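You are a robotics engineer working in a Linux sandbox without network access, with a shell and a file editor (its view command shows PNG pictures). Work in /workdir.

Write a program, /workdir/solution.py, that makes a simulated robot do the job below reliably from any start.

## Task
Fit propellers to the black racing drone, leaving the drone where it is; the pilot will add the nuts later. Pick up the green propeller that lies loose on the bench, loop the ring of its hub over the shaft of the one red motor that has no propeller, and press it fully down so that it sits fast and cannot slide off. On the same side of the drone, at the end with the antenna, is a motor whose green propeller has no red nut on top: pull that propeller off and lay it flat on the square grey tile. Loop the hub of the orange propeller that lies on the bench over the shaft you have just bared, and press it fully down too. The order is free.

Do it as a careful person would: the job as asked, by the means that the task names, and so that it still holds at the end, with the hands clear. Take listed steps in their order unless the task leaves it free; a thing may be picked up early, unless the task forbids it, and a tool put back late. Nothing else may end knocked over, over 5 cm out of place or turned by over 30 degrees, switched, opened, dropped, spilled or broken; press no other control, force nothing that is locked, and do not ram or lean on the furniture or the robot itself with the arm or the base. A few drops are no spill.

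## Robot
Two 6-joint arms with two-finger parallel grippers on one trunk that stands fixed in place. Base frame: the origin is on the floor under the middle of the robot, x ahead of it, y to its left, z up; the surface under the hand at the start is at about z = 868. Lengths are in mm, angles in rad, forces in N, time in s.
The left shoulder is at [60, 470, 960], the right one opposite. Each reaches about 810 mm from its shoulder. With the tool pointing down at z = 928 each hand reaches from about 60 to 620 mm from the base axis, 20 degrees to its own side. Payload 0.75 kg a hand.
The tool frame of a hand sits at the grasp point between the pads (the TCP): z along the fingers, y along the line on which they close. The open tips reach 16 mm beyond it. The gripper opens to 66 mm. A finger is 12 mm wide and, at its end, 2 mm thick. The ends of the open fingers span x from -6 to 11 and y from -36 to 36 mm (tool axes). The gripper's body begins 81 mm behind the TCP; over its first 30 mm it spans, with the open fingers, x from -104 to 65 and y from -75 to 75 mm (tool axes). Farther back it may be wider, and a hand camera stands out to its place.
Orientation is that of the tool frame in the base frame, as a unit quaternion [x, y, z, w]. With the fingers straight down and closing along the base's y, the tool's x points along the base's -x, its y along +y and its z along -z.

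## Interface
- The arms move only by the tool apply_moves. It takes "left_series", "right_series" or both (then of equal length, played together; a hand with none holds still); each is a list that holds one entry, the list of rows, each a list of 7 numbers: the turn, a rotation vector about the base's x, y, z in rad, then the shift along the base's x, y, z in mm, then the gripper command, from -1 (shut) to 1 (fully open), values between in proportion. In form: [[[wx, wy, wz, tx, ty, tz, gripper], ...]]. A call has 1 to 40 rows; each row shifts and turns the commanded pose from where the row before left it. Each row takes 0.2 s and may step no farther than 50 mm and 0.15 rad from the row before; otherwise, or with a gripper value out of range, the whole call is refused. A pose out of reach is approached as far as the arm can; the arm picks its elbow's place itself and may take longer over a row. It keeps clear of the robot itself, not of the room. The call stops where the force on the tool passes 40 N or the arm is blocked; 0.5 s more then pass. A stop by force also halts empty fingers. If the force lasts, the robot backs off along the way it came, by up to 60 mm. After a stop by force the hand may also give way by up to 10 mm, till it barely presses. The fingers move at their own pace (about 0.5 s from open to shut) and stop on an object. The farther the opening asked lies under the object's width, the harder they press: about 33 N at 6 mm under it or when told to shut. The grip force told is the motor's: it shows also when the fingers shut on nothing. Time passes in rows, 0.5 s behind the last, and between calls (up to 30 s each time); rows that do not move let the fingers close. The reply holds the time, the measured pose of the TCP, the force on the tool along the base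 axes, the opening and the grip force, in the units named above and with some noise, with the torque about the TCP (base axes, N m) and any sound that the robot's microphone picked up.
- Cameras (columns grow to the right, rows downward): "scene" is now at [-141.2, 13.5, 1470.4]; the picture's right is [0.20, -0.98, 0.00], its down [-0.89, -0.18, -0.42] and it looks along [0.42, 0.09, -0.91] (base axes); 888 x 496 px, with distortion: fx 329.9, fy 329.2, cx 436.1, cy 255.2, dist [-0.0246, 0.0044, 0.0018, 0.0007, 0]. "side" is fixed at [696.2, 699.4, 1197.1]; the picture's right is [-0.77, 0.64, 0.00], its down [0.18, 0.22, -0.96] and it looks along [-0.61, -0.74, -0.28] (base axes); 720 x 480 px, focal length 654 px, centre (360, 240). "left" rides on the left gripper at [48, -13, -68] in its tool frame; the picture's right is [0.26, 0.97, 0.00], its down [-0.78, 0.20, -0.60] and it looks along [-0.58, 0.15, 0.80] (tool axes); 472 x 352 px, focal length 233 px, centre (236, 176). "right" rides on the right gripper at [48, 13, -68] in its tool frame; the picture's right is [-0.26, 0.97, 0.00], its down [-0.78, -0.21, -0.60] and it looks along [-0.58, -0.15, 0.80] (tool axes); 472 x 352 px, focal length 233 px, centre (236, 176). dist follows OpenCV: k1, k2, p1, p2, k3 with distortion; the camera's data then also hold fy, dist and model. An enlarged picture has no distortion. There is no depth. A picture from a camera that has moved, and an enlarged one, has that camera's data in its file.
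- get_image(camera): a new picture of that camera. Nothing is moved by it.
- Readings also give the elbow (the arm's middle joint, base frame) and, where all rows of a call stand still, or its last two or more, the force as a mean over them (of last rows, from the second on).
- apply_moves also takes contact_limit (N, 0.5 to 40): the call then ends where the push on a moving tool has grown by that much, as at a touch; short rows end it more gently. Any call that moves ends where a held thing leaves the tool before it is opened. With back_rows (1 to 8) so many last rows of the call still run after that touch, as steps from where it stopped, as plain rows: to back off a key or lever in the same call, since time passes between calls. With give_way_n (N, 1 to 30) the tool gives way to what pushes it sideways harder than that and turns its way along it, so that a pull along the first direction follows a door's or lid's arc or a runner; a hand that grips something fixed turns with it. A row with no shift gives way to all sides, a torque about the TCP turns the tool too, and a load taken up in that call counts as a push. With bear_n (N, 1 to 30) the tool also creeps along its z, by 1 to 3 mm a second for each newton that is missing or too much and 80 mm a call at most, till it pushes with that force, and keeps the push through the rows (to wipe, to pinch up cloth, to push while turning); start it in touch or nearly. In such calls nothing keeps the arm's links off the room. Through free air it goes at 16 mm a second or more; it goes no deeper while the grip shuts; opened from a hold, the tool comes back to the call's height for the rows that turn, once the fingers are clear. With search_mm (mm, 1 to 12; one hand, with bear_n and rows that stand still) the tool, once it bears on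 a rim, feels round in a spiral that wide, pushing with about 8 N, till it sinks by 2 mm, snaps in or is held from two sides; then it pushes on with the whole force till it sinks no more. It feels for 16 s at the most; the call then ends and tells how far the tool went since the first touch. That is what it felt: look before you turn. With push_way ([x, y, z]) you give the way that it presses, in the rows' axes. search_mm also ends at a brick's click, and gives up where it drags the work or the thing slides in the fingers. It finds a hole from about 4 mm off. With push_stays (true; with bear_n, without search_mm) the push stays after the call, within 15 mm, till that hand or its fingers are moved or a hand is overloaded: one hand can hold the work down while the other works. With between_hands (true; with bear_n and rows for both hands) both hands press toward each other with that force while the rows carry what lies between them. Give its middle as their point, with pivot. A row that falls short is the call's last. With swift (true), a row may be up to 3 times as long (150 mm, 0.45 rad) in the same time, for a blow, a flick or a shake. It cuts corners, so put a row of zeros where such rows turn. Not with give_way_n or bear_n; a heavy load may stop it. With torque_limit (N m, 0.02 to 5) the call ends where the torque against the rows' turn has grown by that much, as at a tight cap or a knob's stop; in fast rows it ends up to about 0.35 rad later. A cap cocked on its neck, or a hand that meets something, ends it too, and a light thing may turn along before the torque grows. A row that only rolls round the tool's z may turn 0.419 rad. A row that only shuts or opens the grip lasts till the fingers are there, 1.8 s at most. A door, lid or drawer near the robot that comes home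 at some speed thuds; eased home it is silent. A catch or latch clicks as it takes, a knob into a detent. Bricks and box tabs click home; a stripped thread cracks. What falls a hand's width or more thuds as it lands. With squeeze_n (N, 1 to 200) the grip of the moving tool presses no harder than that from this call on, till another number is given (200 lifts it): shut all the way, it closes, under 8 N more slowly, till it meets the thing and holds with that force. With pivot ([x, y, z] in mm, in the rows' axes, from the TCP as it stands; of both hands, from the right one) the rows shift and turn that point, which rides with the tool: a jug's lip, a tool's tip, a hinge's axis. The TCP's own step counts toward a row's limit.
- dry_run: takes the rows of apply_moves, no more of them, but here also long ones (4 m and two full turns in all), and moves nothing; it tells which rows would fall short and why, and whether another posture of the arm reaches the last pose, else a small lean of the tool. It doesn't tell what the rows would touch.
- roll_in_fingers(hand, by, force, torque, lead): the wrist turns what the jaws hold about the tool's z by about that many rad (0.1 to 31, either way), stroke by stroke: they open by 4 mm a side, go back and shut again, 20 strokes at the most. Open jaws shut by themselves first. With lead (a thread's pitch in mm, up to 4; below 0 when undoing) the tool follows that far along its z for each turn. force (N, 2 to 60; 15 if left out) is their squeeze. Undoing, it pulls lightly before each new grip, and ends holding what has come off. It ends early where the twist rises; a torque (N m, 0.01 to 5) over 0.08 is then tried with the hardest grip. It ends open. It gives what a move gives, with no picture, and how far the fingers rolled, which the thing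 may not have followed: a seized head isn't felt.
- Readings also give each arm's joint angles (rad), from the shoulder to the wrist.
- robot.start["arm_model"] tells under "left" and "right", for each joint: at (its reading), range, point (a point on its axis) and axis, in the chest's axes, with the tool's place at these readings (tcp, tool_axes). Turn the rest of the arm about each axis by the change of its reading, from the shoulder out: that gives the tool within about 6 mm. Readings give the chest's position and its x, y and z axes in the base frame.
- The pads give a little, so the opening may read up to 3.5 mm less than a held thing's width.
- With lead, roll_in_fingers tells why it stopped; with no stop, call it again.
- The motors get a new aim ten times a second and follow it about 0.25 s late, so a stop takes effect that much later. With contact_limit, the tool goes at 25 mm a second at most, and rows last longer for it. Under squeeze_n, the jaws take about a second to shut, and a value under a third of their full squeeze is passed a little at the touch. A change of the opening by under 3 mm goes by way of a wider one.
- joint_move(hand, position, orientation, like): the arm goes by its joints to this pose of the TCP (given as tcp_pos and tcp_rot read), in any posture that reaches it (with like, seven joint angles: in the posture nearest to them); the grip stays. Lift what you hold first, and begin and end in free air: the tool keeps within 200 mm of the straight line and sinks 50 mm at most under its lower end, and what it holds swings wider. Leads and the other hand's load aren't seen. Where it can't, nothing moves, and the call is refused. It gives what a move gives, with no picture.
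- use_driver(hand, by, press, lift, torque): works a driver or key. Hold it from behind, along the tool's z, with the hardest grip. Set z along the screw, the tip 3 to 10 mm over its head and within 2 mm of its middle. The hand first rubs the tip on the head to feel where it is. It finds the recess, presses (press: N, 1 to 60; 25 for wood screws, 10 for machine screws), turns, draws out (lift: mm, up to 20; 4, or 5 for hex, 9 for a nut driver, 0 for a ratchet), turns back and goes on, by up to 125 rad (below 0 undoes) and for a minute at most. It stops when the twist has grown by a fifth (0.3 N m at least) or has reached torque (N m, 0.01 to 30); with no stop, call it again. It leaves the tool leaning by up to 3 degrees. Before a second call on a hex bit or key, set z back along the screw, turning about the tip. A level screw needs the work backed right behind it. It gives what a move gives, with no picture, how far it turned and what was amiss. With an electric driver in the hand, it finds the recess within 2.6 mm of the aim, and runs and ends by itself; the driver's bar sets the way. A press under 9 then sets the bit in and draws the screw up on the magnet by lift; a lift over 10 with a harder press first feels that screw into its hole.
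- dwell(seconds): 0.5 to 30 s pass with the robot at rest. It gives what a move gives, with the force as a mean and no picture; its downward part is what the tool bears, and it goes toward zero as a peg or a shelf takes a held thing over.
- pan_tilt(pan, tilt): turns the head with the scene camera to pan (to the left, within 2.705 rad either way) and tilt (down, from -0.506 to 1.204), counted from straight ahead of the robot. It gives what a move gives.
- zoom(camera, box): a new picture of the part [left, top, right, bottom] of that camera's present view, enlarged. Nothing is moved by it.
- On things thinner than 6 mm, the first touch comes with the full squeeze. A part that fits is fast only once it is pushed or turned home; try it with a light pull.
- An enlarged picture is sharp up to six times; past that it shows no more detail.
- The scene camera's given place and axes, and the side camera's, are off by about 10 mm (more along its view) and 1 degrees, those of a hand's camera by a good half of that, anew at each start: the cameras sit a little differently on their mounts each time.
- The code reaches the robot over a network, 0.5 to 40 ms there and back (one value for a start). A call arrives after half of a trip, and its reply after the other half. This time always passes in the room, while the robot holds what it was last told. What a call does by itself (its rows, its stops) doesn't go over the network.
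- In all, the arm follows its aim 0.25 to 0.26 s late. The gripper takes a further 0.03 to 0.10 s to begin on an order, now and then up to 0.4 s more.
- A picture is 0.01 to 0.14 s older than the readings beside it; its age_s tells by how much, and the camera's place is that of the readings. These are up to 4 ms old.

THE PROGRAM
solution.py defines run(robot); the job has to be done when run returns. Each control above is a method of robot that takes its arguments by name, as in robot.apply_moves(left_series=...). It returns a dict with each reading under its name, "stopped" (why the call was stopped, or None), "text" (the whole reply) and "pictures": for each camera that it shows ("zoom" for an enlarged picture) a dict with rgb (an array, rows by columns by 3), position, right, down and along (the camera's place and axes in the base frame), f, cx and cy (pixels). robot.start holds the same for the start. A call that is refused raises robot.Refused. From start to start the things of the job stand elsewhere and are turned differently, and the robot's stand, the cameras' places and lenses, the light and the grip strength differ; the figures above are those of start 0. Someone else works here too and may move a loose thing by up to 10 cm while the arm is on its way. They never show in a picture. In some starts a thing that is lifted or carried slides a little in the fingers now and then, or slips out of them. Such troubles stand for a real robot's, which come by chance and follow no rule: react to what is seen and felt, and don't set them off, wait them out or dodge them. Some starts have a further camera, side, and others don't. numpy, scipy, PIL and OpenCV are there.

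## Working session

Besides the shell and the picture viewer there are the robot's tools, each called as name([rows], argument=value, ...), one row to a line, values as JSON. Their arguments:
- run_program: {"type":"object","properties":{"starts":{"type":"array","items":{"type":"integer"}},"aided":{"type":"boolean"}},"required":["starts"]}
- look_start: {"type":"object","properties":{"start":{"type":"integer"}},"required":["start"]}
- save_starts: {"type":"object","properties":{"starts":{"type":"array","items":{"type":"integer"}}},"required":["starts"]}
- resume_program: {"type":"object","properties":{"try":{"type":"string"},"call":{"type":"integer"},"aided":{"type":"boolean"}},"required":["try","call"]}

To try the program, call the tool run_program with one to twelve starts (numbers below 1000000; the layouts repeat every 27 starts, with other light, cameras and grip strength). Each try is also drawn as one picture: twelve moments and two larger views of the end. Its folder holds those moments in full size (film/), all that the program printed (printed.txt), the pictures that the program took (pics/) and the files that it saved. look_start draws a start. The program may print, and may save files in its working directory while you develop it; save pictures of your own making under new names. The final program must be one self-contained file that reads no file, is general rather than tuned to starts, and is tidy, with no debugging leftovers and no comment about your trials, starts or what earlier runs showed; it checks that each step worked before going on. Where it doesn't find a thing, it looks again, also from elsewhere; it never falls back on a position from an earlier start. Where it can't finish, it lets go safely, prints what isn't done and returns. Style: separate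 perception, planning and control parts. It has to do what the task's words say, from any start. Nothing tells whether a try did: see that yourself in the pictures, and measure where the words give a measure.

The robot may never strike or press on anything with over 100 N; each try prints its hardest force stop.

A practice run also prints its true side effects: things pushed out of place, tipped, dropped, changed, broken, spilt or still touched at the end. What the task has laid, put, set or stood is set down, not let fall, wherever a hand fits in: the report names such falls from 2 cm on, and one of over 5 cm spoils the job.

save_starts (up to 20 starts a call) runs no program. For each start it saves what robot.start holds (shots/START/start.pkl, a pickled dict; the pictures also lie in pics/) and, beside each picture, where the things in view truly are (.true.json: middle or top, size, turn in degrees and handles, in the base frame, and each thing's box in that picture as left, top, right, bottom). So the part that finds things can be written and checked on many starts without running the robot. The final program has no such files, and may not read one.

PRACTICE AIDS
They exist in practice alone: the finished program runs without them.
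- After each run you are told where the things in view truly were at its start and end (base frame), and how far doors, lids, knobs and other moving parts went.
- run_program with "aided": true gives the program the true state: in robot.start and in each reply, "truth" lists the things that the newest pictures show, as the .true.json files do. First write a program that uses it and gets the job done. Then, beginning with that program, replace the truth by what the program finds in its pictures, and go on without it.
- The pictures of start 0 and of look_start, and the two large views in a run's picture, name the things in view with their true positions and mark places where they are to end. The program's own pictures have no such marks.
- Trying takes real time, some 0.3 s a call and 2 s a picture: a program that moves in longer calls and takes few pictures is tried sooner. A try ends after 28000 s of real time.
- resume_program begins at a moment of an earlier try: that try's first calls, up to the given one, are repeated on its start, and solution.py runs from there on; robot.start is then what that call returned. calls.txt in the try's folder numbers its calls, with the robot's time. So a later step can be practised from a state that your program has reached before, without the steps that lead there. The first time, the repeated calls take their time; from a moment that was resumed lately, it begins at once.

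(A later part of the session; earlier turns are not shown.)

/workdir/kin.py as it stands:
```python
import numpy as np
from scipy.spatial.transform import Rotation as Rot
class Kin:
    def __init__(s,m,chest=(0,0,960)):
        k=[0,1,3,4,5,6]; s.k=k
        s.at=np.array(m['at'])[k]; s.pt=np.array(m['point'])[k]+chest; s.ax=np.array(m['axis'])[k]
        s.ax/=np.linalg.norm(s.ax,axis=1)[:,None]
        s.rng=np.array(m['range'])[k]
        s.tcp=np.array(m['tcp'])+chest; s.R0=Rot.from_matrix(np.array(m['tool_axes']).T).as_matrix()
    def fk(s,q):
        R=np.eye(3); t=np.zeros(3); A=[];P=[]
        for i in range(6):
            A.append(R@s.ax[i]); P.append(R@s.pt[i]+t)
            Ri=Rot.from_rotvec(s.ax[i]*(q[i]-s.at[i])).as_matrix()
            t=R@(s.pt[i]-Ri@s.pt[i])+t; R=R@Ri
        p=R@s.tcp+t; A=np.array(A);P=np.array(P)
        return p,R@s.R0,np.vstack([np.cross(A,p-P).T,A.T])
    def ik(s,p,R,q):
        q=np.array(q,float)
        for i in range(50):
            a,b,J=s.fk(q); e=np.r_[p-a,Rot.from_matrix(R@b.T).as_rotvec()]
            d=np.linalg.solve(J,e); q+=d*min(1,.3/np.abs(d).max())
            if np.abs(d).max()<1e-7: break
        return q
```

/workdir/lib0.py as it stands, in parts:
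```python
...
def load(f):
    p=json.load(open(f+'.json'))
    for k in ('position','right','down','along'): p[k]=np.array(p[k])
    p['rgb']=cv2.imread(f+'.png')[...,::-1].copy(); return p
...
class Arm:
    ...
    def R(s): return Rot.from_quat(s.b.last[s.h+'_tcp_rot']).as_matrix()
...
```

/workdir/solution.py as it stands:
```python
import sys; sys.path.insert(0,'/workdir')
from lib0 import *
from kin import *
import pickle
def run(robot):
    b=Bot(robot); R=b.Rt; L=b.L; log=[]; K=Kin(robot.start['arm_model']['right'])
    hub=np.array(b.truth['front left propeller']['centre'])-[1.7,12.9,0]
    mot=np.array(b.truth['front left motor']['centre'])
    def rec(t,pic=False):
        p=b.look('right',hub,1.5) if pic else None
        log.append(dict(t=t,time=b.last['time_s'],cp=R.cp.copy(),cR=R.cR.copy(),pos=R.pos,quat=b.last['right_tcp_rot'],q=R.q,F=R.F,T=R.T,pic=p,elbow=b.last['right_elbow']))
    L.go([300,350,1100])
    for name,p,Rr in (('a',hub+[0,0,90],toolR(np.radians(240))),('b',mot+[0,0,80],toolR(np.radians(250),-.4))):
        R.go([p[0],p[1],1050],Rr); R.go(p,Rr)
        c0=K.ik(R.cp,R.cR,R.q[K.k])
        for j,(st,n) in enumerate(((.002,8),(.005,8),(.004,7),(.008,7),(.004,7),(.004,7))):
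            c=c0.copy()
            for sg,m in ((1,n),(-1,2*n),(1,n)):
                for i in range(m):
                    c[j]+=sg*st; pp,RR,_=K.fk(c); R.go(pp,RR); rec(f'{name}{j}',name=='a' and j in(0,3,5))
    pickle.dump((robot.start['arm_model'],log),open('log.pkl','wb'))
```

View /workdir/v/a.png

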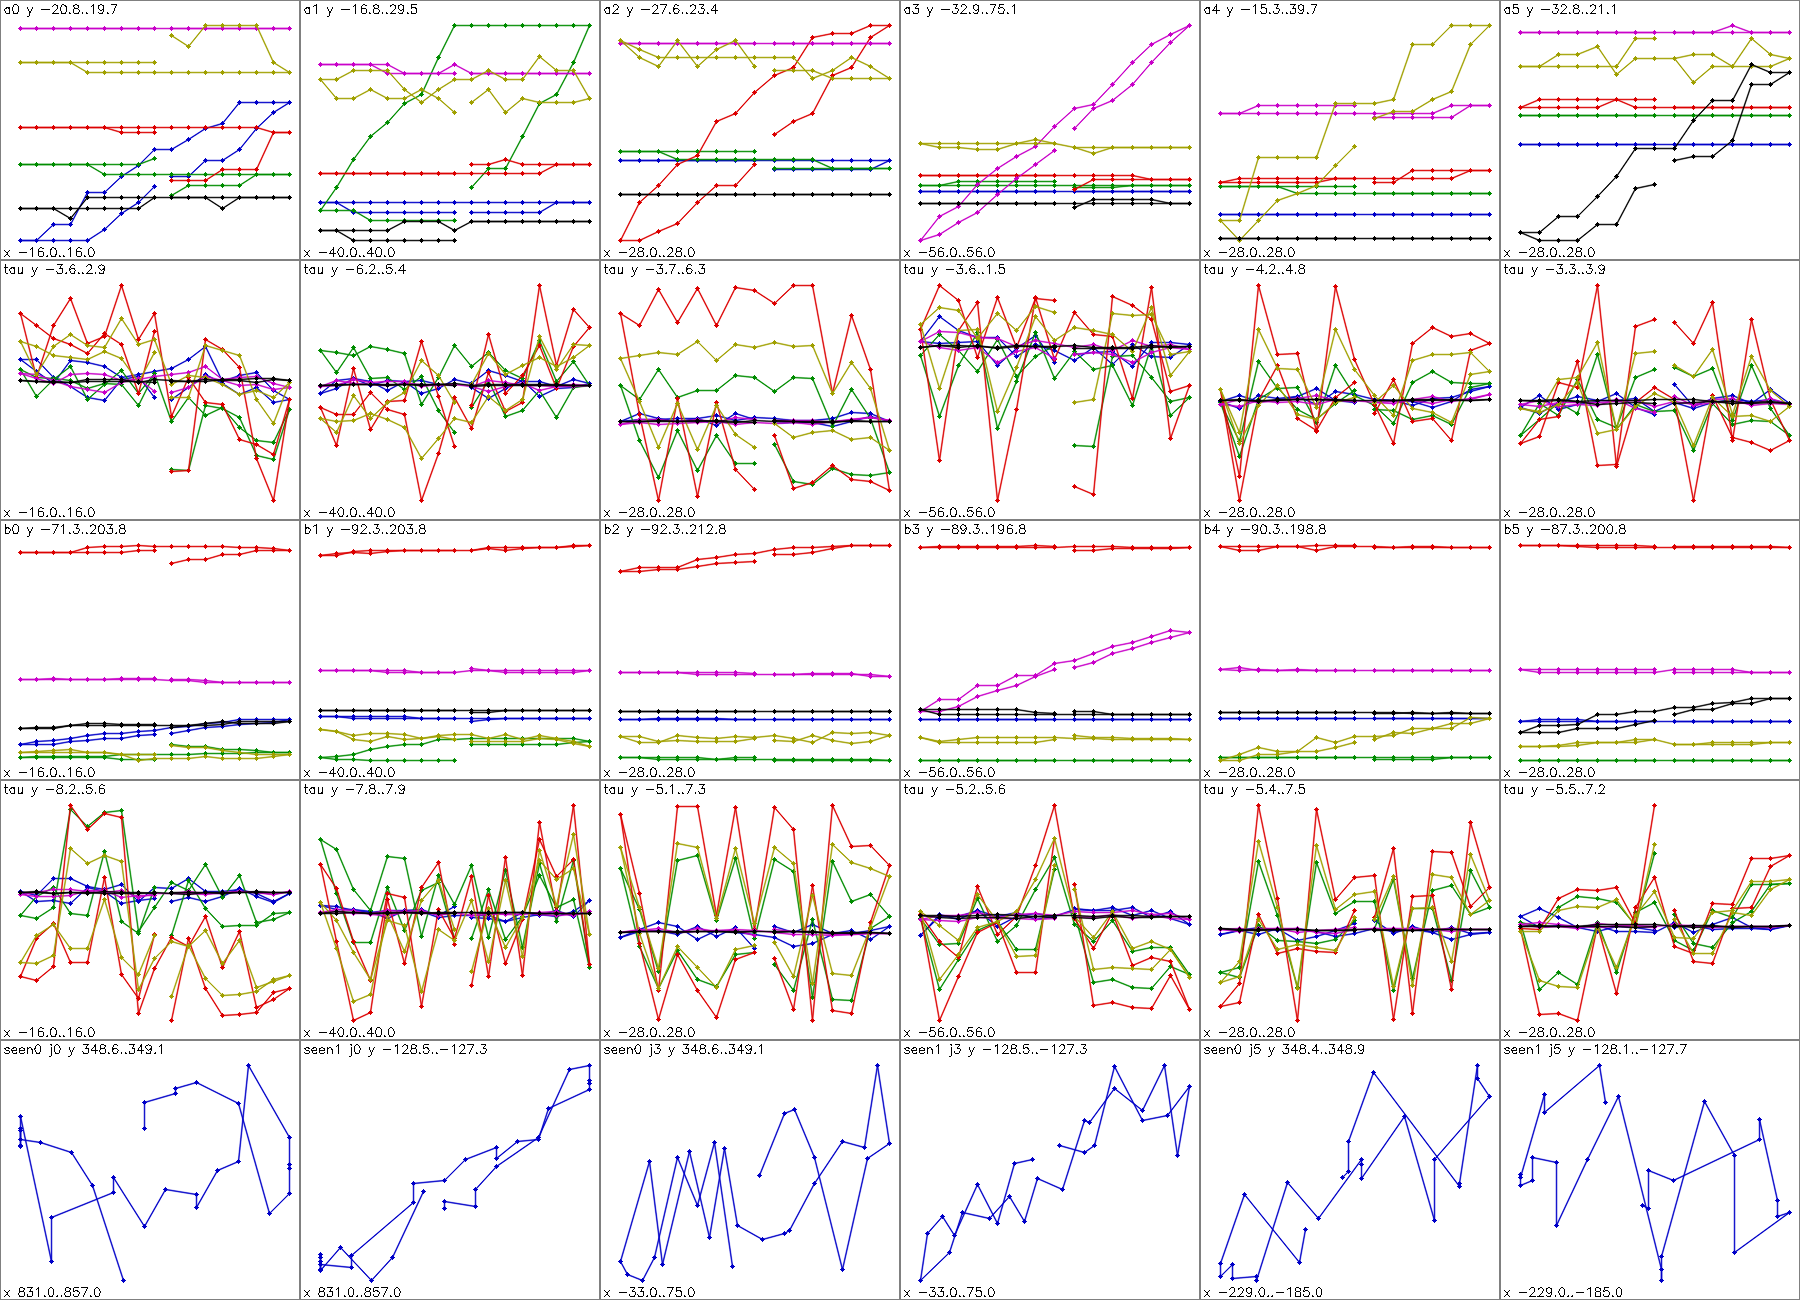

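```bash
cd /workdir; mkdir -p src; cat > src/a_geom.py <<'E'
import itertools
from dataclasses import dataclass, replace

import cv2
import numpy as np
from scipy import ndimage, optimize
from scipy.spatial.transform import Rotation

# ======================================================================
# Geometry (mm, rad, N)
# ======================================================================

UP = np.array([0.0, 0.0, 1.0])


class Trouble(Exception):
    """A step did not work out."""


def unit(v):
    return v / np.linalg.norm(v, axis=-1, keepdims=True)


def heading(angle):
    """The level unit vector(s) at this angle from the base's x."""
    return np.stack([np.cos(angle), np.sin(angle), np.zeros_like(angle, float)], -1)


def bearing(v):
    return np.arctan2(v[1], v[0])


def wrap(angle, period=2 * np.pi):
    return (angle + period / 2) % period - period / 2


def turn(rotvec):
    return Rotation.from_rotvec(rotvec).as_matrix()


def rotvec_of(matrix):
    return Rotation.from_matrix(matrix).as_rotvec()


def turn_between(a, b):
    """The smallest rotation that takes the unit vector a to b."""
    axis = np.cross(a, b)
    return turn(axis / np.sinc(np.arctan2(np.linalg.norm(axis), a @ b) / np.pi))


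def angle_between(a, b):
    return np.arctan2(np.linalg.norm(np.cross(a, b)), a @ b)


def tool_axes(yaw, lean=0.0):
    """Fingers down, the hand camera on the side `yaw`, the wrist leant to that side by `lean`."""
    side = heading(yaw)
    x = side * np.cos(lean) - UP * np.sin(lean)
    z = -UP * np.cos(lean) - side * np.sin(lean)
    return np.column_stack([x, np.cross(z, x), z])


@dataclass
class View:
    """A pinhole camera, with the picture that it took if there is one."""
    position: np.ndarray
    axes: np.ndarray        # columns: right, down, along
    f: float
    centre: np.ndarray
    size: np.ndarray
    rgb: np.ndarray = None

    @classmethod
    def of(cls, picture):
        axes = np.column_stack([picture[k] for k in ("right", "down", "along")])
        rgb = np.asarray(picture["rgb"], np.float32)
        return cls(np.array(picture["position"], float), Rotation.from_matrix(axes).as_matrix(),
                   picture["f"], np.array([picture["cx"], picture["cy"]]),
                   np.array(rgb.shape[1::-1]), rgb)

    def project(self, points):
        local = (points - self.position) @ self.axes
        return self.centre + self.f * local[..., :2] / np.maximum(local[..., 2:], 1.0)

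    def ray(self, pixels):
        flat = (np.asarray(pixels) - self.centre) / self.f
        return np.concatenate([flat, np.ones_like(flat[..., :1])], -1) @ self.axes.T

    def on_level(self, pixels, z):
        ray = self.ray(pixels)
        return self.position + ray * (z - self.position[2]) / ray[..., 2:]

    def scale(self, point):
        """Pixels per mm at this point."""
        return self.f / ((point - self.position) @ self.axes[:, 2])

    def shows(self, pixels, margin=0.0):
        return np.all((pixels >= margin) & (pixels <= self.size - margin), -1)


class Chain:
    """The kinematics of one arm."""

    def __init__(self, model, chest, chest_axes):
        self.used = [i for i, (low, high) in enumerate(model["range"]) if high > low]
        axes = np.array(chest_axes, float)
        self.zero = np.array(model["at"])[self.used]
        self.limits = np.array(model["range"])[self.used]
        self.points = np.array(model["point"])[self.used] @ axes + chest
        self.axes = unit(np.array(model["axis"])[self.used] @ axes)
        self.tcp = np.array(model["tcp"]) @ axes + chest
        self.tool = Rotation.from_matrix((np.array(model["tool_axes"]) @ axes).T).as_matrix()
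        self.shoulder, elbow, wrist = self.points[[1, 2, 4]]
        self.span = np.linalg.norm(elbow - self.shoulder) + np.linalg.norm(wrist - elbow)
        self.hand_length = np.linalg.norm(self.tcp - wrist)

    def forward(self, q):
        """The TCP, the tool's axes and the Jacobian at these joint angles."""
        rot, shift, axes, points = np.eye(3), np.zeros(3), [], []
        for axis, point, angle in zip(self.axes, self.points, q - self.zero):
            axes.append(rot @ axis)
            points.append(rot @ point + shift)
            step = turn(axis * angle)
            shift = shift + rot @ (point - step @ point)
            rot = rot @ step
        tcp, axes = rot @ self.tcp + shift, np.array(axes)
        return tcp, rot @ self.tool, np.vstack([np.cross(axes, tcp - points).T, axes.T])

    def spare_reach(self, tcp, axes):
        return self.span - np.linalg.norm(tcp - self.hand_length * axes[:, 2] - self.shoulder)
E
cat > src/ctl0.py <<'E'
JOINT_PLAY = np.array([3.5, 19.0, 7.5, 5.0, 4.0, 4.0]) * 1e-3
OPEN_WIDTH = 66.0


class Rig:
    def __init__(self, robot):
        self.robot, self.state = robot, robot.start
        self.cameras = {n: View.of(p) for n, p in robot.start["pictures"].items()}
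        self.left, self.right = Arm(self, "left"), Arm(self, "right")
        self.n = 0; self.truth = {}; self.note(robot.start)

    def note(self, r):
        t = r.get('truth') or []
        if isinstance(t, dict): t = t.get('things', [])
        for x in t: self.truth[x['name']] = x

    def call(self, name, **arguments):
        reply = getattr(self.robot, name)(**arguments)
        self.n += 1; self.note(reply)
        if "left_tcp_pos" in reply:
            self.state = reply
        return reply

    def zoom(self, name, camera, pixel, times):
        half = camera.size / times / 2
        middle = np.clip(pixel, half, camera.size - half)
        box = [*(middle - half).tolist(), *(middle + half).tolist()]
        return View.of(self.call("zoom", camera=name, box=box)["pictures"]["zoom"])


class Arm:
    def __init__(self, rig, name):
        self.rig, self.name = rig, name
        start = rig.state
        self.chain = Chain(start["arm_model"][name], start["chest position"], start["chest axes"])
        camera = rig.cameras[name]
        self.mount = replace(camera, position=(camera.position - self.tcp) @ self.axes,
                             axes=self.axes.T @ camera.axes, rgb=None)
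        self.lead = np.zeros(6)
        self.opening = OPEN_WIDTH

    def reading(self, key):
        return np.array(self.rig.state[f"{self.name}_{key}"], float)

    tcp = property(lambda self: self.reading("tcp_pos"))
    axes = property(lambda self: Rotation.from_quat(self.reading("tcp_rot")).as_matrix())
    joints = property(lambda self: self.reading("joint angles")[self.chain.used])
    width = property(lambda self: float(self.reading("width")))
    force = property(lambda self: self.reading("wrist_force"))

    @property
    def camera(self):
        return replace(self.mount, position=self.tcp + self.axes @ self.mount.position,
                       axes=self.axes @ self.mount.axes)

    def look(self, point, times):
        camera = self.camera
        return self.rig.zoom(self.name, camera, camera.project(point), times)

    def play(self, steps, **options):
        grip = 2 * self.opening / OPEN_WIDTH - 1
        rows = [[*map(float, step), grip] for step in steps]
        before = self.joints
        reply = self.rig.call("apply_moves", **{f"{self.name}_series": [rows]}, **options)
        moved = self.joints - before
        jacobian = self.chain.forward(self.joints)[2]
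        asked = np.linalg.lstsq(jacobian, np.roll(np.sum(steps, 0), 3), rcond=None)[0]
        self.lead = np.where(abs(moved) > 0.0025, np.sign(moved) * JOINT_PLAY,
                             np.clip(self.lead + asked - moved, -JOINT_PLAY, JOINT_PLAY))
        return reply

    def command_for(self, shift, tolerance):
        jacobian = self.chain.forward(self.joints)[2]
        inverse = np.linalg.pinv(jacobian)[:, :3]
        command = np.zeros(3)
        for _ in range(600):
            lead = self.lead + inverse @ command
            miss = shift - jacobian[:3] @ (lead - np.clip(lead, -JOINT_PLAY, JOINT_PLAY))
            miss -= np.clip(miss, -tolerance, tolerance)
            if np.linalg.norm(miss) < 0.02:
                break
            command += 0.3 * miss / max(np.linalg.norm(miss), 0.3) * max(1.0, np.linalg.norm(miss))
        return command

    def travel(self, tcp, axes=None, pace=35.0, **options):
        spin = np.zeros(3) if axes is None else rotvec_of(axes @ self.axes.T)
        shift = np.array(tcp, float) - self.tcp
        count = int(np.clip(np.ceil(max(np.linalg.norm(shift) / pace, np.linalg.norm(spin) / 0.12)), 1, 38))
        step = np.r_[spin, shift] / count
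        return self.play([step] * (count - 1) + [step * 0.7, step * 0.3], **options)

    def settle(self, tcp, tolerance=(0.3, 0.3, 0.6), tries=6, log=False):
        tolerance = np.broadcast_to(np.array(tolerance, float), 3)
        for _ in range(tries):
            miss = tcp - self.tcp
            if np.all(abs(miss) <= tolerance):
                return True
            command = self.command_for(miss, tolerance * 0.3)
            count = int(np.ceil(np.linalg.norm(command) / 8 + 1e-9))
            self.play([np.r_[0, 0, 0, command] / count] * count)
            if log: print('   settle', miss, '->', tcp - self.tcp, 'cmd', command, 'lead', np.round(self.lead * 1e3))
        return bool(np.all(abs(tcp - self.tcp) <= tolerance))

    def grip(self, opening, **options):
        self.opening = opening
        return self.play([np.zeros(6)] * 2, **options)
E
cat > src/collect.py <<'E'
import pickle
np.set_printoptions(precision=2,suppress=True,linewidth=200)
def lean_for(arm,tcp,yaw):
    for l in np.radians(np.arange(0,45)):
        if arm.chain.spare_reach(tcp,tool_axes(yaw,l))>12: return l
def run(robot):
    rig=Rig(robot); L,R=rig.left,rig.right; data={}
    def keep(n,v,a=None):
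        data[n]=dict(position=v.position,axes=v.axes,f=v.f,centre=v.centre,size=v.size,rgb=v.rgb.astype(np.uint8))
        if a: data[n].update(tcp=a.tcp,tool=a.axes,width=a.width)
    L.travel([330,300,1120]); R.travel([330,-300,1120])
    rig.call('pan_tilt',pan=0.1,tilt=0.92)
    cam=View.of(rig.call('get_image',camera='scene')['pictures']['scene']); keep('scene',cam)
    T=lambda n:np.array(rig.truth[n]['centre'],float)
    keep('over',rig.zoom('scene',cam,cam.project(np.array([350,50,880.])),1.8))
    keep('drone',rig.zoom('scene',cam,cam.project(T('racing drone')),3.5))
    keep('tile',rig.zoom('scene',cam,cam.project(T('fireproof tile')),4))
    green=T('front left propeller')-[1.7,12.9,0]; orange=green+[55.5,-104,0]
    keep('props',rig.zoom('scene',cam,cam.project((green+orange)/2),4))
    rear=T('rear left motor')+[0,0,12]; bare=T('front left motor')+[0,0,20]
    for arm,n,p,yaw in ((R,'green',green,240),(R,'orange',orange,240),(R,'rear',rear,240),(R,'bare',bare,255),(L,'lrear',rear,115),(L,'ltile',T('fireproof tile'),165)):
        if n=='lrear': R.travel([R.tcp[0],R.tcp[1]-80,1020]); R.travel([330,-300,1100],tool_axes(np.radians(240)))
        if n=='bare': R.travel(rear+[0,0,90])
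        yaw=np.radians(yaw); l=lean_for(arm,p+[0,0,75],yaw); A=tool_axes(yaw,l)
        arm.opening=66
        if n=='lrear': arm.travel(p+[-30,100,130],A)
        arm.travel(p+[0,0,85]-16*A[:,2]*[1,1,0],A); print(n,np.degrees(l),arm.tcp)
        arm.settle(p+[0,0,75]-16*A[:,2]*[1,1,0],log=True)
        keep(n+'_wide',arm.look(arm.tcp,1),arm)
        keep(n+'_tips',arm.look(arm.tcp+16*A[:,2],2),arm)
        keep(n+'_far',arm.look(p,3),arm)
        arm.grip(26)
        arm.settle(p+[0,0,42]-16*A[:,2]*[1,1,0],log=True)
        keep(n+'_near',arm.look(p,3),arm)
        for d in ([1,0,0],[0,1,0],[-2,-1,0],[0,0,-2]): arm.settle(arm.tcp+d,log=True)
        keep(n+'_near2',arm.look(p,3),arm)
        arm.travel(arm.tcp+[0,0,45])
        if n=='lrear': arm.travel(p+[-30,100,130],A)
    data['truth']=rig.truth
    pickle.dump(data,open('data.pkl','wb'))
E
cat src/a_geom.py src/ctl0.py src/collect.py > solution.py
```

```text
(no output)
```

run_program(starts=[1], aided=true)

```text
start 1: the program ran to its end; ended at 173 s after 229 calls; force stops 1, the hardest at 40 N; side effects: none; picture: runs/007_start1/film.png
truly, at the start (base frame, mm): front left motor middle [233.0, 139.0, 889.0], turned to -0.0 degrees (shut 0.0, open 360.0); rear left propeller middle [360.0, 25.0, 901.0], turned -90.0 degrees; fireproof tile middle [349.0, 425.0, 871.0], turned -90.0 degrees; rear left motor middle [348.0, 20.0, 889.0], turned to -0.0 degrees (shut 0.0, open 360.0); racing drone middle [371.0, 149.0, 887.0], turned -135.0 degrees; drone antenna middle [454.0, 91.0, 940.0], turned -135.0 degrees; front right propeller nut middle [407.0, 294.0, 905.0], turned -85.0 degrees; front left propeller middle [355.0, -122.0, 873.0], turned -30.0 degrees; front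 right propeller middle [400.0, 305.0, 899.0], turned -85.0 degrees; front right motor middle [395.0, 289.0, 890.0], turned to -0.0 degrees (shut 0.0, open 360.0); rear right propeller nut middle [498.0, 162.0, 908.0], turned -90.0 degrees; rear right propeller middle [497.0, 148.0, 901.0], turned -90.0 degrees; drone battery socket middle [446.0, 61.0, 889.0], turned to -0.0 degrees (shut 0.0, open 25.0); rear right motor middle [498.0, 162.0, 889.0], turned to -0.0 degrees (shut 0.0, open 360.0); anticlockwise spare propeller middle [389.0, -235.0, 873.0], turned -90.0 degrees; plywood strip middle [502.0, -83.0, 877.0], turned -117.0 degrees
truly, at the end (base frame, mm): front left motor middle [233.0, 139.0, 889.0], turned to -0.0 degrees (shut 0.0, open 360.0); rear left propeller middle [360.0, 25.0, 901.0], turned -90.0 degrees; fireproof tile middle [374.0, 441.0, 871.0], turned -91.0 degrees; rear left motor middle [348.0, 20.0, 889.0], turned to -0.0 degrees (shut 0.0, open 360.0); front right propeller nut middle [407.0, 294.0, 905.0], turned -85.0 degrees; front right propeller middle [400.0, 305.0, 899.0], turned -85.0 degrees; front right motor middle [395.0, 289.0, 890.0], turned to -0.0 degrees (shut 0.0, open 360.0); pencil middle [470.0, 510.0, 872.0], turned -30.0 degrees; anticlockwise spare propeller middle [389.0, -235.0, 873.0], turned -90.0 degrees; racing drone middle [371.0, 149.0, 887.0], turned -135.0 degrees; sanding sponge middle [578.0, 266.0, 881.0]; tape wad middle [535.0, 202.0, 871.0], turned -90.0 degrees; front left propeller middle [355.0, -122.0, 873.0], turned -30.0 degrees; rear right propeller nut middle [498.0, 162.0, 908.0], turned -90.0 degrees; rear right propeller middle [497.0, 148.0, 901.0], turned -90.0 degrees; rear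 right motor middle [498.0, 162.0, 889.0], turned to -0.0 degrees (shut 0.0, open 360.0)
truly, parts that move: front left motor turns from 0 (shut) to 360 (open) degrees: -0 at the start, -0 to -0 on the way, -0 at the end; rear left motor turns from 0 (shut) to 360 (open) degrees: -0 at the start, -0 to -0 on the way, -0 at the end; front right motor turns from 0 (shut) to 360 (open) degrees: -0 at the start, -0 to -0 on the way, -0 at the end; drone battery socket turns from 0 (shut) to 25 (open) degrees: -0 at the start, -0 to -0 on the way, -0 at the end; rear right motor turns from 0 (shut) to 360 (open) degrees: -0 at the start, -0 to -0 on the way, -0 at the end; tape measure hook slides from 0 (shut) to 50 (open) mm: -0 at the start, -0 to -0 on the way, -0 at the end; kitchen scale tare button slides from 0 (shut) to 2 (open) mm: -0 at the start, -0 to -0 on the way, -0 at the end
8.  5.  4. -4.]
   settle [-0.1 -0.9  1. ] -> [0.3 0.3 0.9] cmd [-0.22 -2.79  1.37] lead [ 4. 17. -8.  5.  4.  4.]
   settle [0.3 0.3 0.9] -> [-0.1  0.5  0.4] cmd [0.58 2.18 1.09] lead [-4. 16. -8.  5.  4. -4.]
   settle [-0.1  0.5  0.4] -> [ 0.  -0.6  0. ] cmd [-0.01  0.4   0.57] lead [-4. 15. -6.  5.  4. -4.]
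   settle [1. 0. 0.] -> [ 0.4 -0.3 -0.6] cmd [ 1.57 -0.02 -0.77] lead [-4. 19. -8.  5. -0. -3.]
   settle [ 0.4 -0.3 -0.6] -> [-0.7  0.  -0.8] cmd [ 0.43 -2.23 -0.41] lead [ 4. 19. -8.  5. -2.  4.]
   settle [-0.7  0.  -0.8] -> [-0.4  0.5 -0.5] cmd [-4.8   0.55 -1.15] lead [ 2.  6.  8.  5. -4.  3.]
   settle [-0.4  0.5 -0.5] -> [0.9 0.4 0.6] cmd [-0.19  2.01 -0.22] lead [-4.  5.  8.  5. -4. -4.]
   settle [0.9 0.4 0.6] -> [ 0.  -0.7 -0.5] cmd [ 4.06 -0.03  2.12] lead [-4. 14. -8.  5.  4. -4.]
   settle [ 0.  -0.7 -0.5] -> [0.4 1.6 0.4] cmd [-3.73 -2.24 -3.33] lead [ 4.  7.  8.  5. -4.  4.]
   settle [0. 1. 0.] -> [ 0.5 -0.5  0.8] cmd [0.25 2.88 0.  ] lead [-4.  7.  8.  5. -4. -4.]
   settle [ 0.5 -0.5  0.8] -> [ 0.1 -0.4 -0.5] cmd [ 3.48 -2.92  2.98] lead [ 4. 13. -8.  5.  4.  4.]
   settle [ 0.1 -0.4 -0.5] -> [-0.4 -0.1  0.4] cmd [-3.34  0.07 -3.42] lead [ 4.  9.  8.  5. -4.  4.]
   settle [-0.4 -0.1  0.4] -> [0.1 0.  0.5] cmd [ 3.07 -0.56  3.61] lead [ 4. 12. -8.  5.  4.  2.]
   settle [-2. -1.  0.] -> [ 0.4 -0.5 -0.3] cmd [-6.11 -0.41  2.79] lead [  4. -11.   8.   5.   4.   4.]
   settle [ 0.4 -0.5 -0.3] -> [-0.4 -0.3 -0.1] cmd [ 1.42 -0.73 -3.93] lead [ 3.  3.  8.  5. -4.  4.]
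   settle [-0.4 -0.3 -0.1] -> [0.4 1.  0.4] cmd [-0.29 -0.29  0.  ] lead [ 4.  2.  8.  5. -2.  4.]
   settle [0.4 1.  0.4] -> [-0.7 -1.  -0.4] cmd [4.34 2.45 2.13] lead [-4. 10. -8.  5.  4. -4.]
   settle [-0.7 -1.  -0.4] -> [-0.4  1.2 -0.4] cmd [-4.24 -2.54 -1.79] lead [ 4.  2.  8.  5. -4.  4.]
   settle [-0.4  1.2 -0.4] -> [-0.6 -0.3 -0.2] cmd [-0.07  3.07 -0.08] lead [-4.  0.  8.  5. -2. -4.]
   settle [ 0.  0. -2.] -> [-0.7  0.  -0.8] cmd [ 0.06  0.   -3.98] lead [-4.  8.  8.  5. -4. -4.]
   settle [-0.7  0.  -0.8] -> [ 0.8 -0.5  0.6] cmd [-0.59  0.   -0.45] lead [-3.  7.  8.  5. -4. -4.]
   settle [ 0.8 -0.5  0.6] -> [0.7 0.8 0.4] cmd [ 3.71 -2.81  2.03] lead [ 4. 16. -8.  5.  3.  4.]
   settle [0.7 0.8 0.4] -> [0.4 0.  0.1] cmd [0.8  2.7  0.09] lead [-4. 17. -7.  5.  3. -4.]
   settle [0.4 0.  0.1] -> [-1.3 -0.9 -0.9] cmd [0.45 0.   0.  ] lead [-2. 16. -8.  5.  4. -2.]
   settle [-1.3 -0.9 -0.9] -> [0.1 0.6 0.3] cmd [-4.78 -1.78 -2.1 ] lead [ 4.  6.  8.  5. -4.  4.]
```

```bash
cd /workdir; head -40 runs/007_start1/printed.txt; grep -v settle runs/007_start1/printed.txt; grep -v 'apply_moves$' runs/007_start1/calls.txt | grep -v zoom
```

```text
green 0.0 [ 346.9 -143.5  961.3]
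   settle [  6.4   8.6 -13.3] -> [-2.3 -2.7 -4.4] cmd [ 9.   11.53 -8.74] lead [ 4. 19. -8.  4. -4.  0.]
   settle [-2.3 -2.7 -4.4] -> [-0.8 -1.1 -1.2] cmd [-4.58 -5.74  3.09] lead [ 3. -8.  8.  4. -4. -1.]
   settle [-0.8 -1.1 -1.2] -> [0.3 0.2 0.4] cmd [-0.56 -2.83  3.6 ] lead [ -1. -19.   8.   4.   2.  -2.]
   settle [0.3 0.2 0.4] -> [0.2 1.2 0.2] cmd [ 3.21  2.43 -1.41] lead [-0. -5. -8.  4.  4. -2.]
   settle [0.2 1.2 0.2] -> [-0.8  0.4 -0.4] cmd [-0.22  3.34 -4.94] lead [ 4.  7. -7.  4. -4.  4.]
   settle [-0.8  0.4 -0.4] -> [-0.6 -0.5 -0.2] cmd [-3.23 -2.33  1.56] lead [ 3. -7.  8.  4. -4.  4.]
   settle [  0.4  -1.  -33.1] -> [-0.4  0.8  0. ] cmd [  2.07  -3.59 -45.08] lead [-4. 19.  8.  4. -4. -4.]
   settle [-0.4  0.8  0. ] -> [1.1 0.  2. ] cmd [-0.81  4.96  4.05] lead [ 4. 19. -8.  4.  4.  4.]
   settle [1.1 0.  2. ] -> [0.2 0.9 0.8] cmd [ 3.36 -1.96  1.82] lead [-4. 19. -8.  4.  4. -3.]
   settle [0.2 0.9 0.8] -> [-0.6 -0.7 -0.6] cmd [-2.03  2.85  0.62] lead [ 2. 19. -8.  4.  4.  3.]
   settle [-0.6 -0.7 -0.6] -> [ 0.6 -0.6  0.4] cmd [-2.14 -2.6  -0.64] lead [ 2.  9.  8.  4. -4.  3.]
   settle [ 0.6 -0.6  0.4] -> [0.7 0.9 0.1] cmd [ 4.16 -0.2   2.43] lead [-4. 15. -8.  4.  4. -4.]
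   settle [1. 0. 0.] -> [ 0.   0.7 -0.1] cmd [ 1.23  0.27 -1.79] lead [-4. 19. -7.  4.  1. -4.]
   settle [ 0.   0.7 -0.1] -> [-0.4  0.  -0.3] cmd [-2.31  2.59  0.  ] lead [ 4. 19. -7.  4.  1.  4.]
   settle [-0.4  0.  -0.3] -> [ 0.  -1.1 -0.5] cmd [-2.37 -2.19 -0.4 ] lead [ 4.  9.  8.  4. -4.  2.]
   settle [ 0.  -1.1 -0.5] -> [-0.6 -0.5 -0.3] cmd [ 2.3  -3.11  0.85] lead [-3.  6.  8.  4. -3. -4.]
   settle [-0.6 -0.5 -0.3] -> [-0.3 -0.1 -0.2] cmd [-2.22 -0.25  3.77] lead [ 0. -4.  8.  4.  3. -0.]
   settle [0. 1. 0.] -> [ 0.2 -0.4  0.4] cmd [ 2.09  5.47 -5.67] lead [ 3. 19. -8.  4. -3.  4.]
   settle [ 0.2 -0.4  0.4] -> [-0.6  0.6 -0.4] cmd [ 1.66 -3.1   4.74] lead [-4. 10. -8.  4.  4. -3.]
   settle [-0.6  0.6 -0.4] -> [ 0.3 -0.5  0. ] cmd [-4.7   0.72 -2.41] lead [ 4.  4.  8.  4. -4.  4.]
   settle [ 0.3 -0.5  0. ] -> [-0.2  0.   0.6] cmd [ 2.57 -2.45  0.02] lead [-2.  4.  8.  4. -2. -3.]
   settle [-0.2  0.   0.6] -> [0.3 0.5 0.3] cmd [0.88 3.09 1.98] lead [ 1. 11. -8.  4.  4.  0.]
   settle [0.3 0.5 0.3] -> [ 0.3  0.4 -0.2] cmd [ 0.13  0.52 -0.34] lead [ 1. 13. -7.  4.  3.  1.]
   settle [-2. -1.  0.] -> [ 0.  -0.3  0.2] cmd [-5.08 -2.94  7.12] lead [  4. -13.   8.   4.   4.   4.]
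   settle [ 0.  0. -2.] -> [-0.3 -0.4 -0.7] cmd [ 0.69  0.8  -6.74] lead [ 4. -2.  8.  4. -4.  4.]
   settle [-0.3 -0.4 -0.7] -> [-0.4 -0.4 -0.2] cmd [-0.19 -0.31 -0.4 ] lead [ 3. -2.  8.  4. -4.  3.]
   settle [-0.4 -0.4 -0.2] -> [-0.2 -0.1  0.3] cmd [-0.36 -0.27  0.44] lead [ 4. -2.  8.  4. -4.  4.]
orange 0.0 [ 410.9 -234.7  965.4]
   settle [ -2.1  -4.2 -17.4] -> [ 0.3  1.3 -0.6] cmd [ -2.03  -4.07 -17.82] lead [ -4. -12.   8.  -5.  -4.  -4.]
   settle [ 0.3  1.3 -0.6] -> [ 0.1 -0.5  0.1] cmd [-1.29  3.79 -3.53] lead [ 4. -3.  8. -5. -4.  3.]
   settle [ 0.1 -0.5  0.1] -> [0.2 0.1 0.4] cmd [ 1.32 -3.11  1.15] lead [-4. -6.  8. -5. -1. -4.]
   settle [  0.6   0.6 -30.8] -> [ 0.4 -0.7 -5.1] cmd [ -1.04   2.48 -41.15] lead [ 4. 19.  8. -3. -4.  1.]
   settle [ 0.4 -0.7 -5.1] -> [-0.2  0.4 -0.9] cmd [ 1.87 -2.96 -4.92] lead [-4. 19.  8. -2. -4. -4.]
   settle [-0.2  0.4 -0.9] -> [ 0.  -0.2  0.3] cmd [-1.68  2.69 -0.72] lead [ 3. 18.  8. -2. -4.  2.]
   settle [1. 0. 0.] -> [1.8 0.4 1.3] cmd [ 5.1  -0.48  3.65] lead [-4. 19. -8. -2.  4. -4.]
   settle [1.8 0.4 1.3] -> [-0.5  0.  -0.1] cmd [1.71 0.32 1.12] lead [-4. 19. -8. -2.  4. -4.]
   settle [-0.5  0.  -0.1] -> [-0.7 -0.5 -0.2] cmd [-4.88  0.51  0.61] lead [ 3.  7. -8. -2. -2.  4.]
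   settle [-0.7 -0.5 -0.2] -> [3.8 2.  3.7] cmd [-4.63 -3.27  5.36] lead [  3. -17.   8.  -2.   4.   2.]
   settle [3.8 2.  3.7] -> [1.7 1.6 1.5] cmd [ 8.    1.94 -3.45] lead [-3. 10. -8. -2.  3. -3.]
green 0.0 [ 346.9 -143.5  961.3]
orange 0.0 [ 410.9 -234.7  965.4]
rear 5.0 [351.3  18.8 999.5]
bare 23.0 [235.9 131.1 975.4]
lrear 0.0 [348.4  17.8 984.3]
ltile 0.0 [347.  427.6 966.7]
3 4.8 s pan_tilt
4 4.8 s get_image
```

View /workdir/runs/007_start1/film.png

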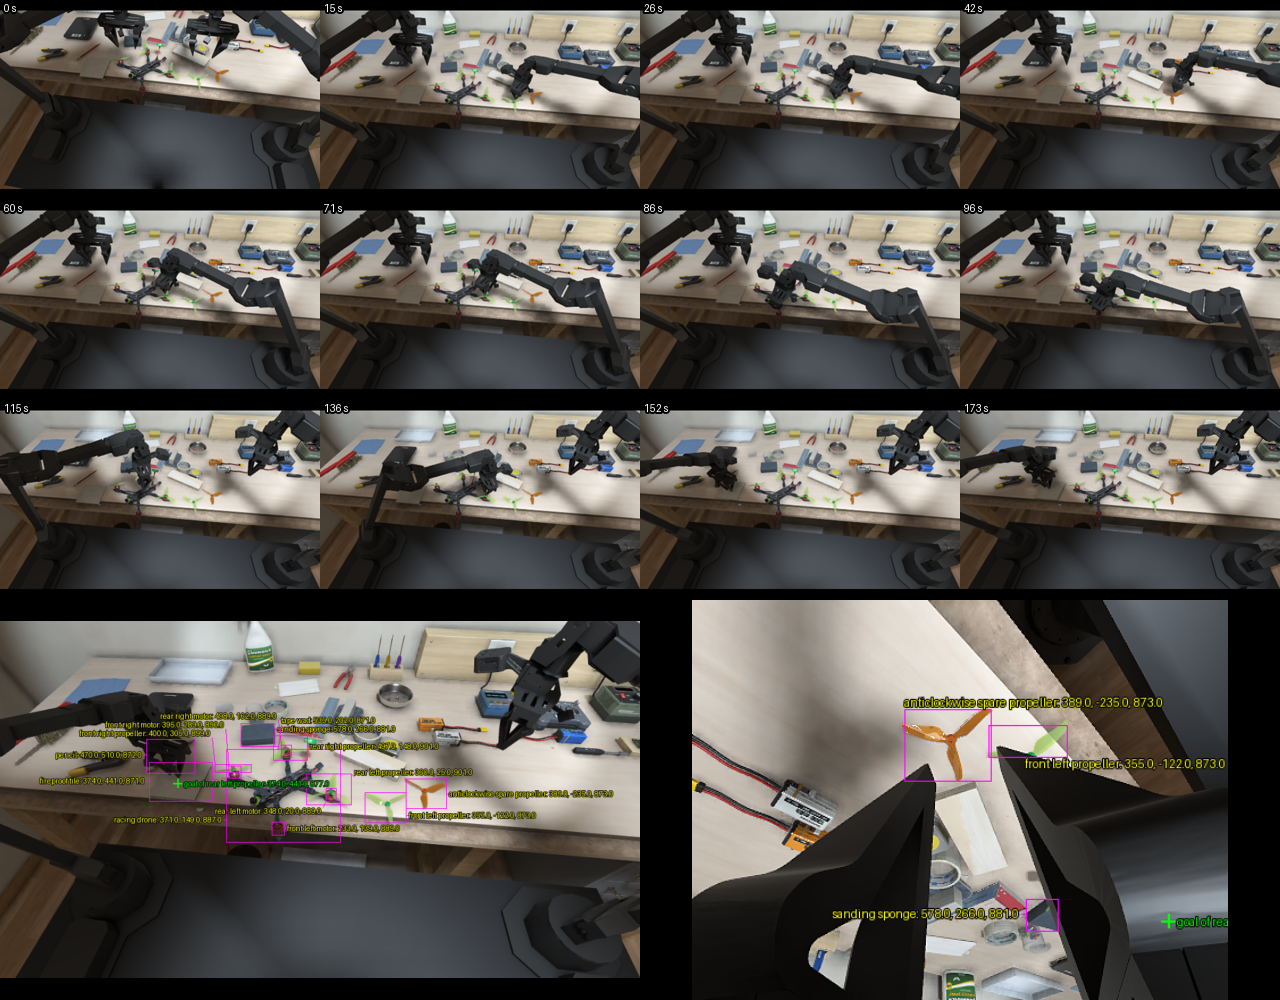

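```bash
cd /workdir; awk '/^rear/,0' runs/007_start1/printed.txt | python3 -c "
import sys,re
for l in sys.stdin:
    m=re.findall(r'\[([^\]]*)\]',l)
    if 'settle' not in l or max(abs(float(x)) for x in (m[0]+' '+m[1]).split())>2.5: print(l.rstrip())
"; cat > dat.py <<'E'
import pickle,sys,glob,numpy as np,cv2
exec(open('/workdir/src/a_geom.py').read())
np.set_printoptions(precision=2,suppress=True,linewidth=200)
def view(d): return View(d['position'],d['axes'],d['f'],d['centre'],d['size'],d['rgb'].astype(np.float32))
def sheet(ims,out,cols,w=None,labels=None):
    w=w or ims[0].shape[1]; ims=[np.clip(i,0,255).astype(np.uint8) for i in ims]
    ims=[cv2.resize(i,(w,int(i.shape[0]*w/i.shape[1])),interpolation=cv2.INTER_AREA) if i.shape[1]!=w else i.copy() for i in ims]
    h=max(i.shape[0] for i in ims); R=(len(ims)+cols-1)//cols; W=np.zeros((h*R,w*cols,3),np.uint8)
    for k,i in enumerate(ims):
        if i.ndim==2: i=np.dstack([i]*3)
        if labels: cv2.putText(i,str(labels[k]),(3,12),0,.45,(0,0,0),3); cv2.putText(i,str(labels[k]),(3,12),0,.45,(255,255,0))
        W[k//cols*h:k//cols*h+i.shape[0],k%cols*w:k%cols*w+w]=i
    cv2.imwrite(out,W[...,::-1])
E
python3 -c "
from dat import *
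d=pickle.load(open('runs/007_start1/data.pkl','rb'))
N=[a+'_'+b for a in ('green','orange','rear','bare','lrear','ltile') for b in ('wide','tips','far','near')]
sheet([d[n]['rgb'] for n in N],'v/a.png',4,440,N)"
```

```text
rear 5.0 [351.3  18.8 999.5]
   settle [ -4.    -0.01 -23.5 ] -> [-0.2  -0.41  5.3 ] cmd [-4.83 -1.5  -6.58] lead [  4. -16.   8.  -3.  -4.   4.]
   settle [-0.2  -0.41  5.3 ] -> [ 0.3   0.09 -0.9 ] cmd [0.19 0.21 5.47] lead [ 1. -7. -8. -3.  4.  3.]
   settle [  1.5   -0.11 -32.9 ] -> [-3.   -0.51 -1.5 ] cmd [  5.46  -0.58 -31.36] lead [ -4. -11.   8.  -4.  -4.  -3.]
   settle [-3.   -0.51 -1.5 ] -> [ 0.9  -0.41  3.9 ] cmd [-6.2   1.43  2.87] lead [  4. -19.   8.  -5.  -4.   4.]
   settle [ 0.9  -0.41  3.9 ] -> [0.2  1.19 0.9 ] cmd [ 4.69 -1.35  4.03] lead [ -3. -10.  -8.  -5.   4.  -3.]
bare 23.0 [235.9 131.1 975.4]
   settle [-4.52  1.86  8.6 ] -> [-0.92 -1.14 -3.3 ] cmd [-3.6   2.61  4.87] lead [ 4. -4. -8. -0.  4. -4.]
   settle [-0.92 -1.14 -3.3 ] -> [ 0.28 -1.24 -3.7 ] cmd [-1.06 -2.07  0.8 ] lead [  2. -19.   8.  -0.  -4.  -4.]
   settle [ 0.28 -1.24 -3.7 ] -> [0.28 0.16 7.8 ] cmd [ 3.22 -2.02 -3.29] lead [ -4. -19.   8.   2.  -4.  -4.]
   settle [0.28 0.16 7.8 ] -> [-0.02  0.66  0.4 ] cmd [0.46 1.04 5.4 ] lead [-2. -5. -8.  2.  4. -4.]
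   settle [  0.38  -0.04 -33.  ] -> [0.98 2.66 2.6 ] cmd [  2.1   -0.51 -31.56] lead [ -4. -19.   8.   3.  -4.  -4.]
   settle [0.98 2.66 2.6 ] -> [0.08 0.26 1.1 ] cmd [  1.54   4.92 -10.1 ] lead [-4. 11. -8.  2. -4. -4.]
   settle [ 0.  0. -2.] -> [-0.1 -1.5 -2.7] cmd [-0.17 -1.1  -3.08] lead [ 3.  2.  8. -1. -4.  3.]
   settle [-0.1 -1.5 -2.7] -> [0.2 0.8 1.7] cmd [ 3.28 -2.88  3.59] lead [-4. -7.  8.  2.  0. -4.]
lrear 0.0 [348.4  17.8 984.3]
   settle [-0.4  2.2 -8.3] -> [-1.1  0.   1. ] cmd [ 1.88  5.36 -1.41] lead [-4. -1.  8. -3. -4. -4.]
   settle [ -1.5  -0.2 -34.4] -> [ 1.8  0.  -4.6] cmd [ -4.82  -0.04 -25.22] lead [ 4.  2.  8. -1. -4.  4.]
   settle [ 1.8  0.  -4.6] -> [-0.9 -1.6  0.4] cmd [ 4.85  1.98 -7.32] lead [-4.  8.  8. -1. -4. -4.]
   settle [1.1 0.7 0.3] -> [-0.1  0.6 -2.9] cmd [3.97 0.92 1.64] lead [-4. 13. -8. -1.  4. -3.]
   settle [-0.1  0.6 -2.9] -> [-0.2  0.1  0.2] cmd [-0.77  1.7  -2.93] lead [-2.  4.  8. -1. -4. -4.]
ltile 0.0 [347.  427.6 966.7]
   settle [  2.   -2.6 -20.7] -> [-0.1  1.8  2.5] cmd [  1.86  -4.55 -31.54] lead [ 4. 19.  8.  5. -4.  4.]
   settle [  0.8   0.9 -32.7] -> [-1.5 -0.4 -2.3] cmd [  1.39   2.18 -37.05] lead [-4. 19.  8.  5. -4. -4.]
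```

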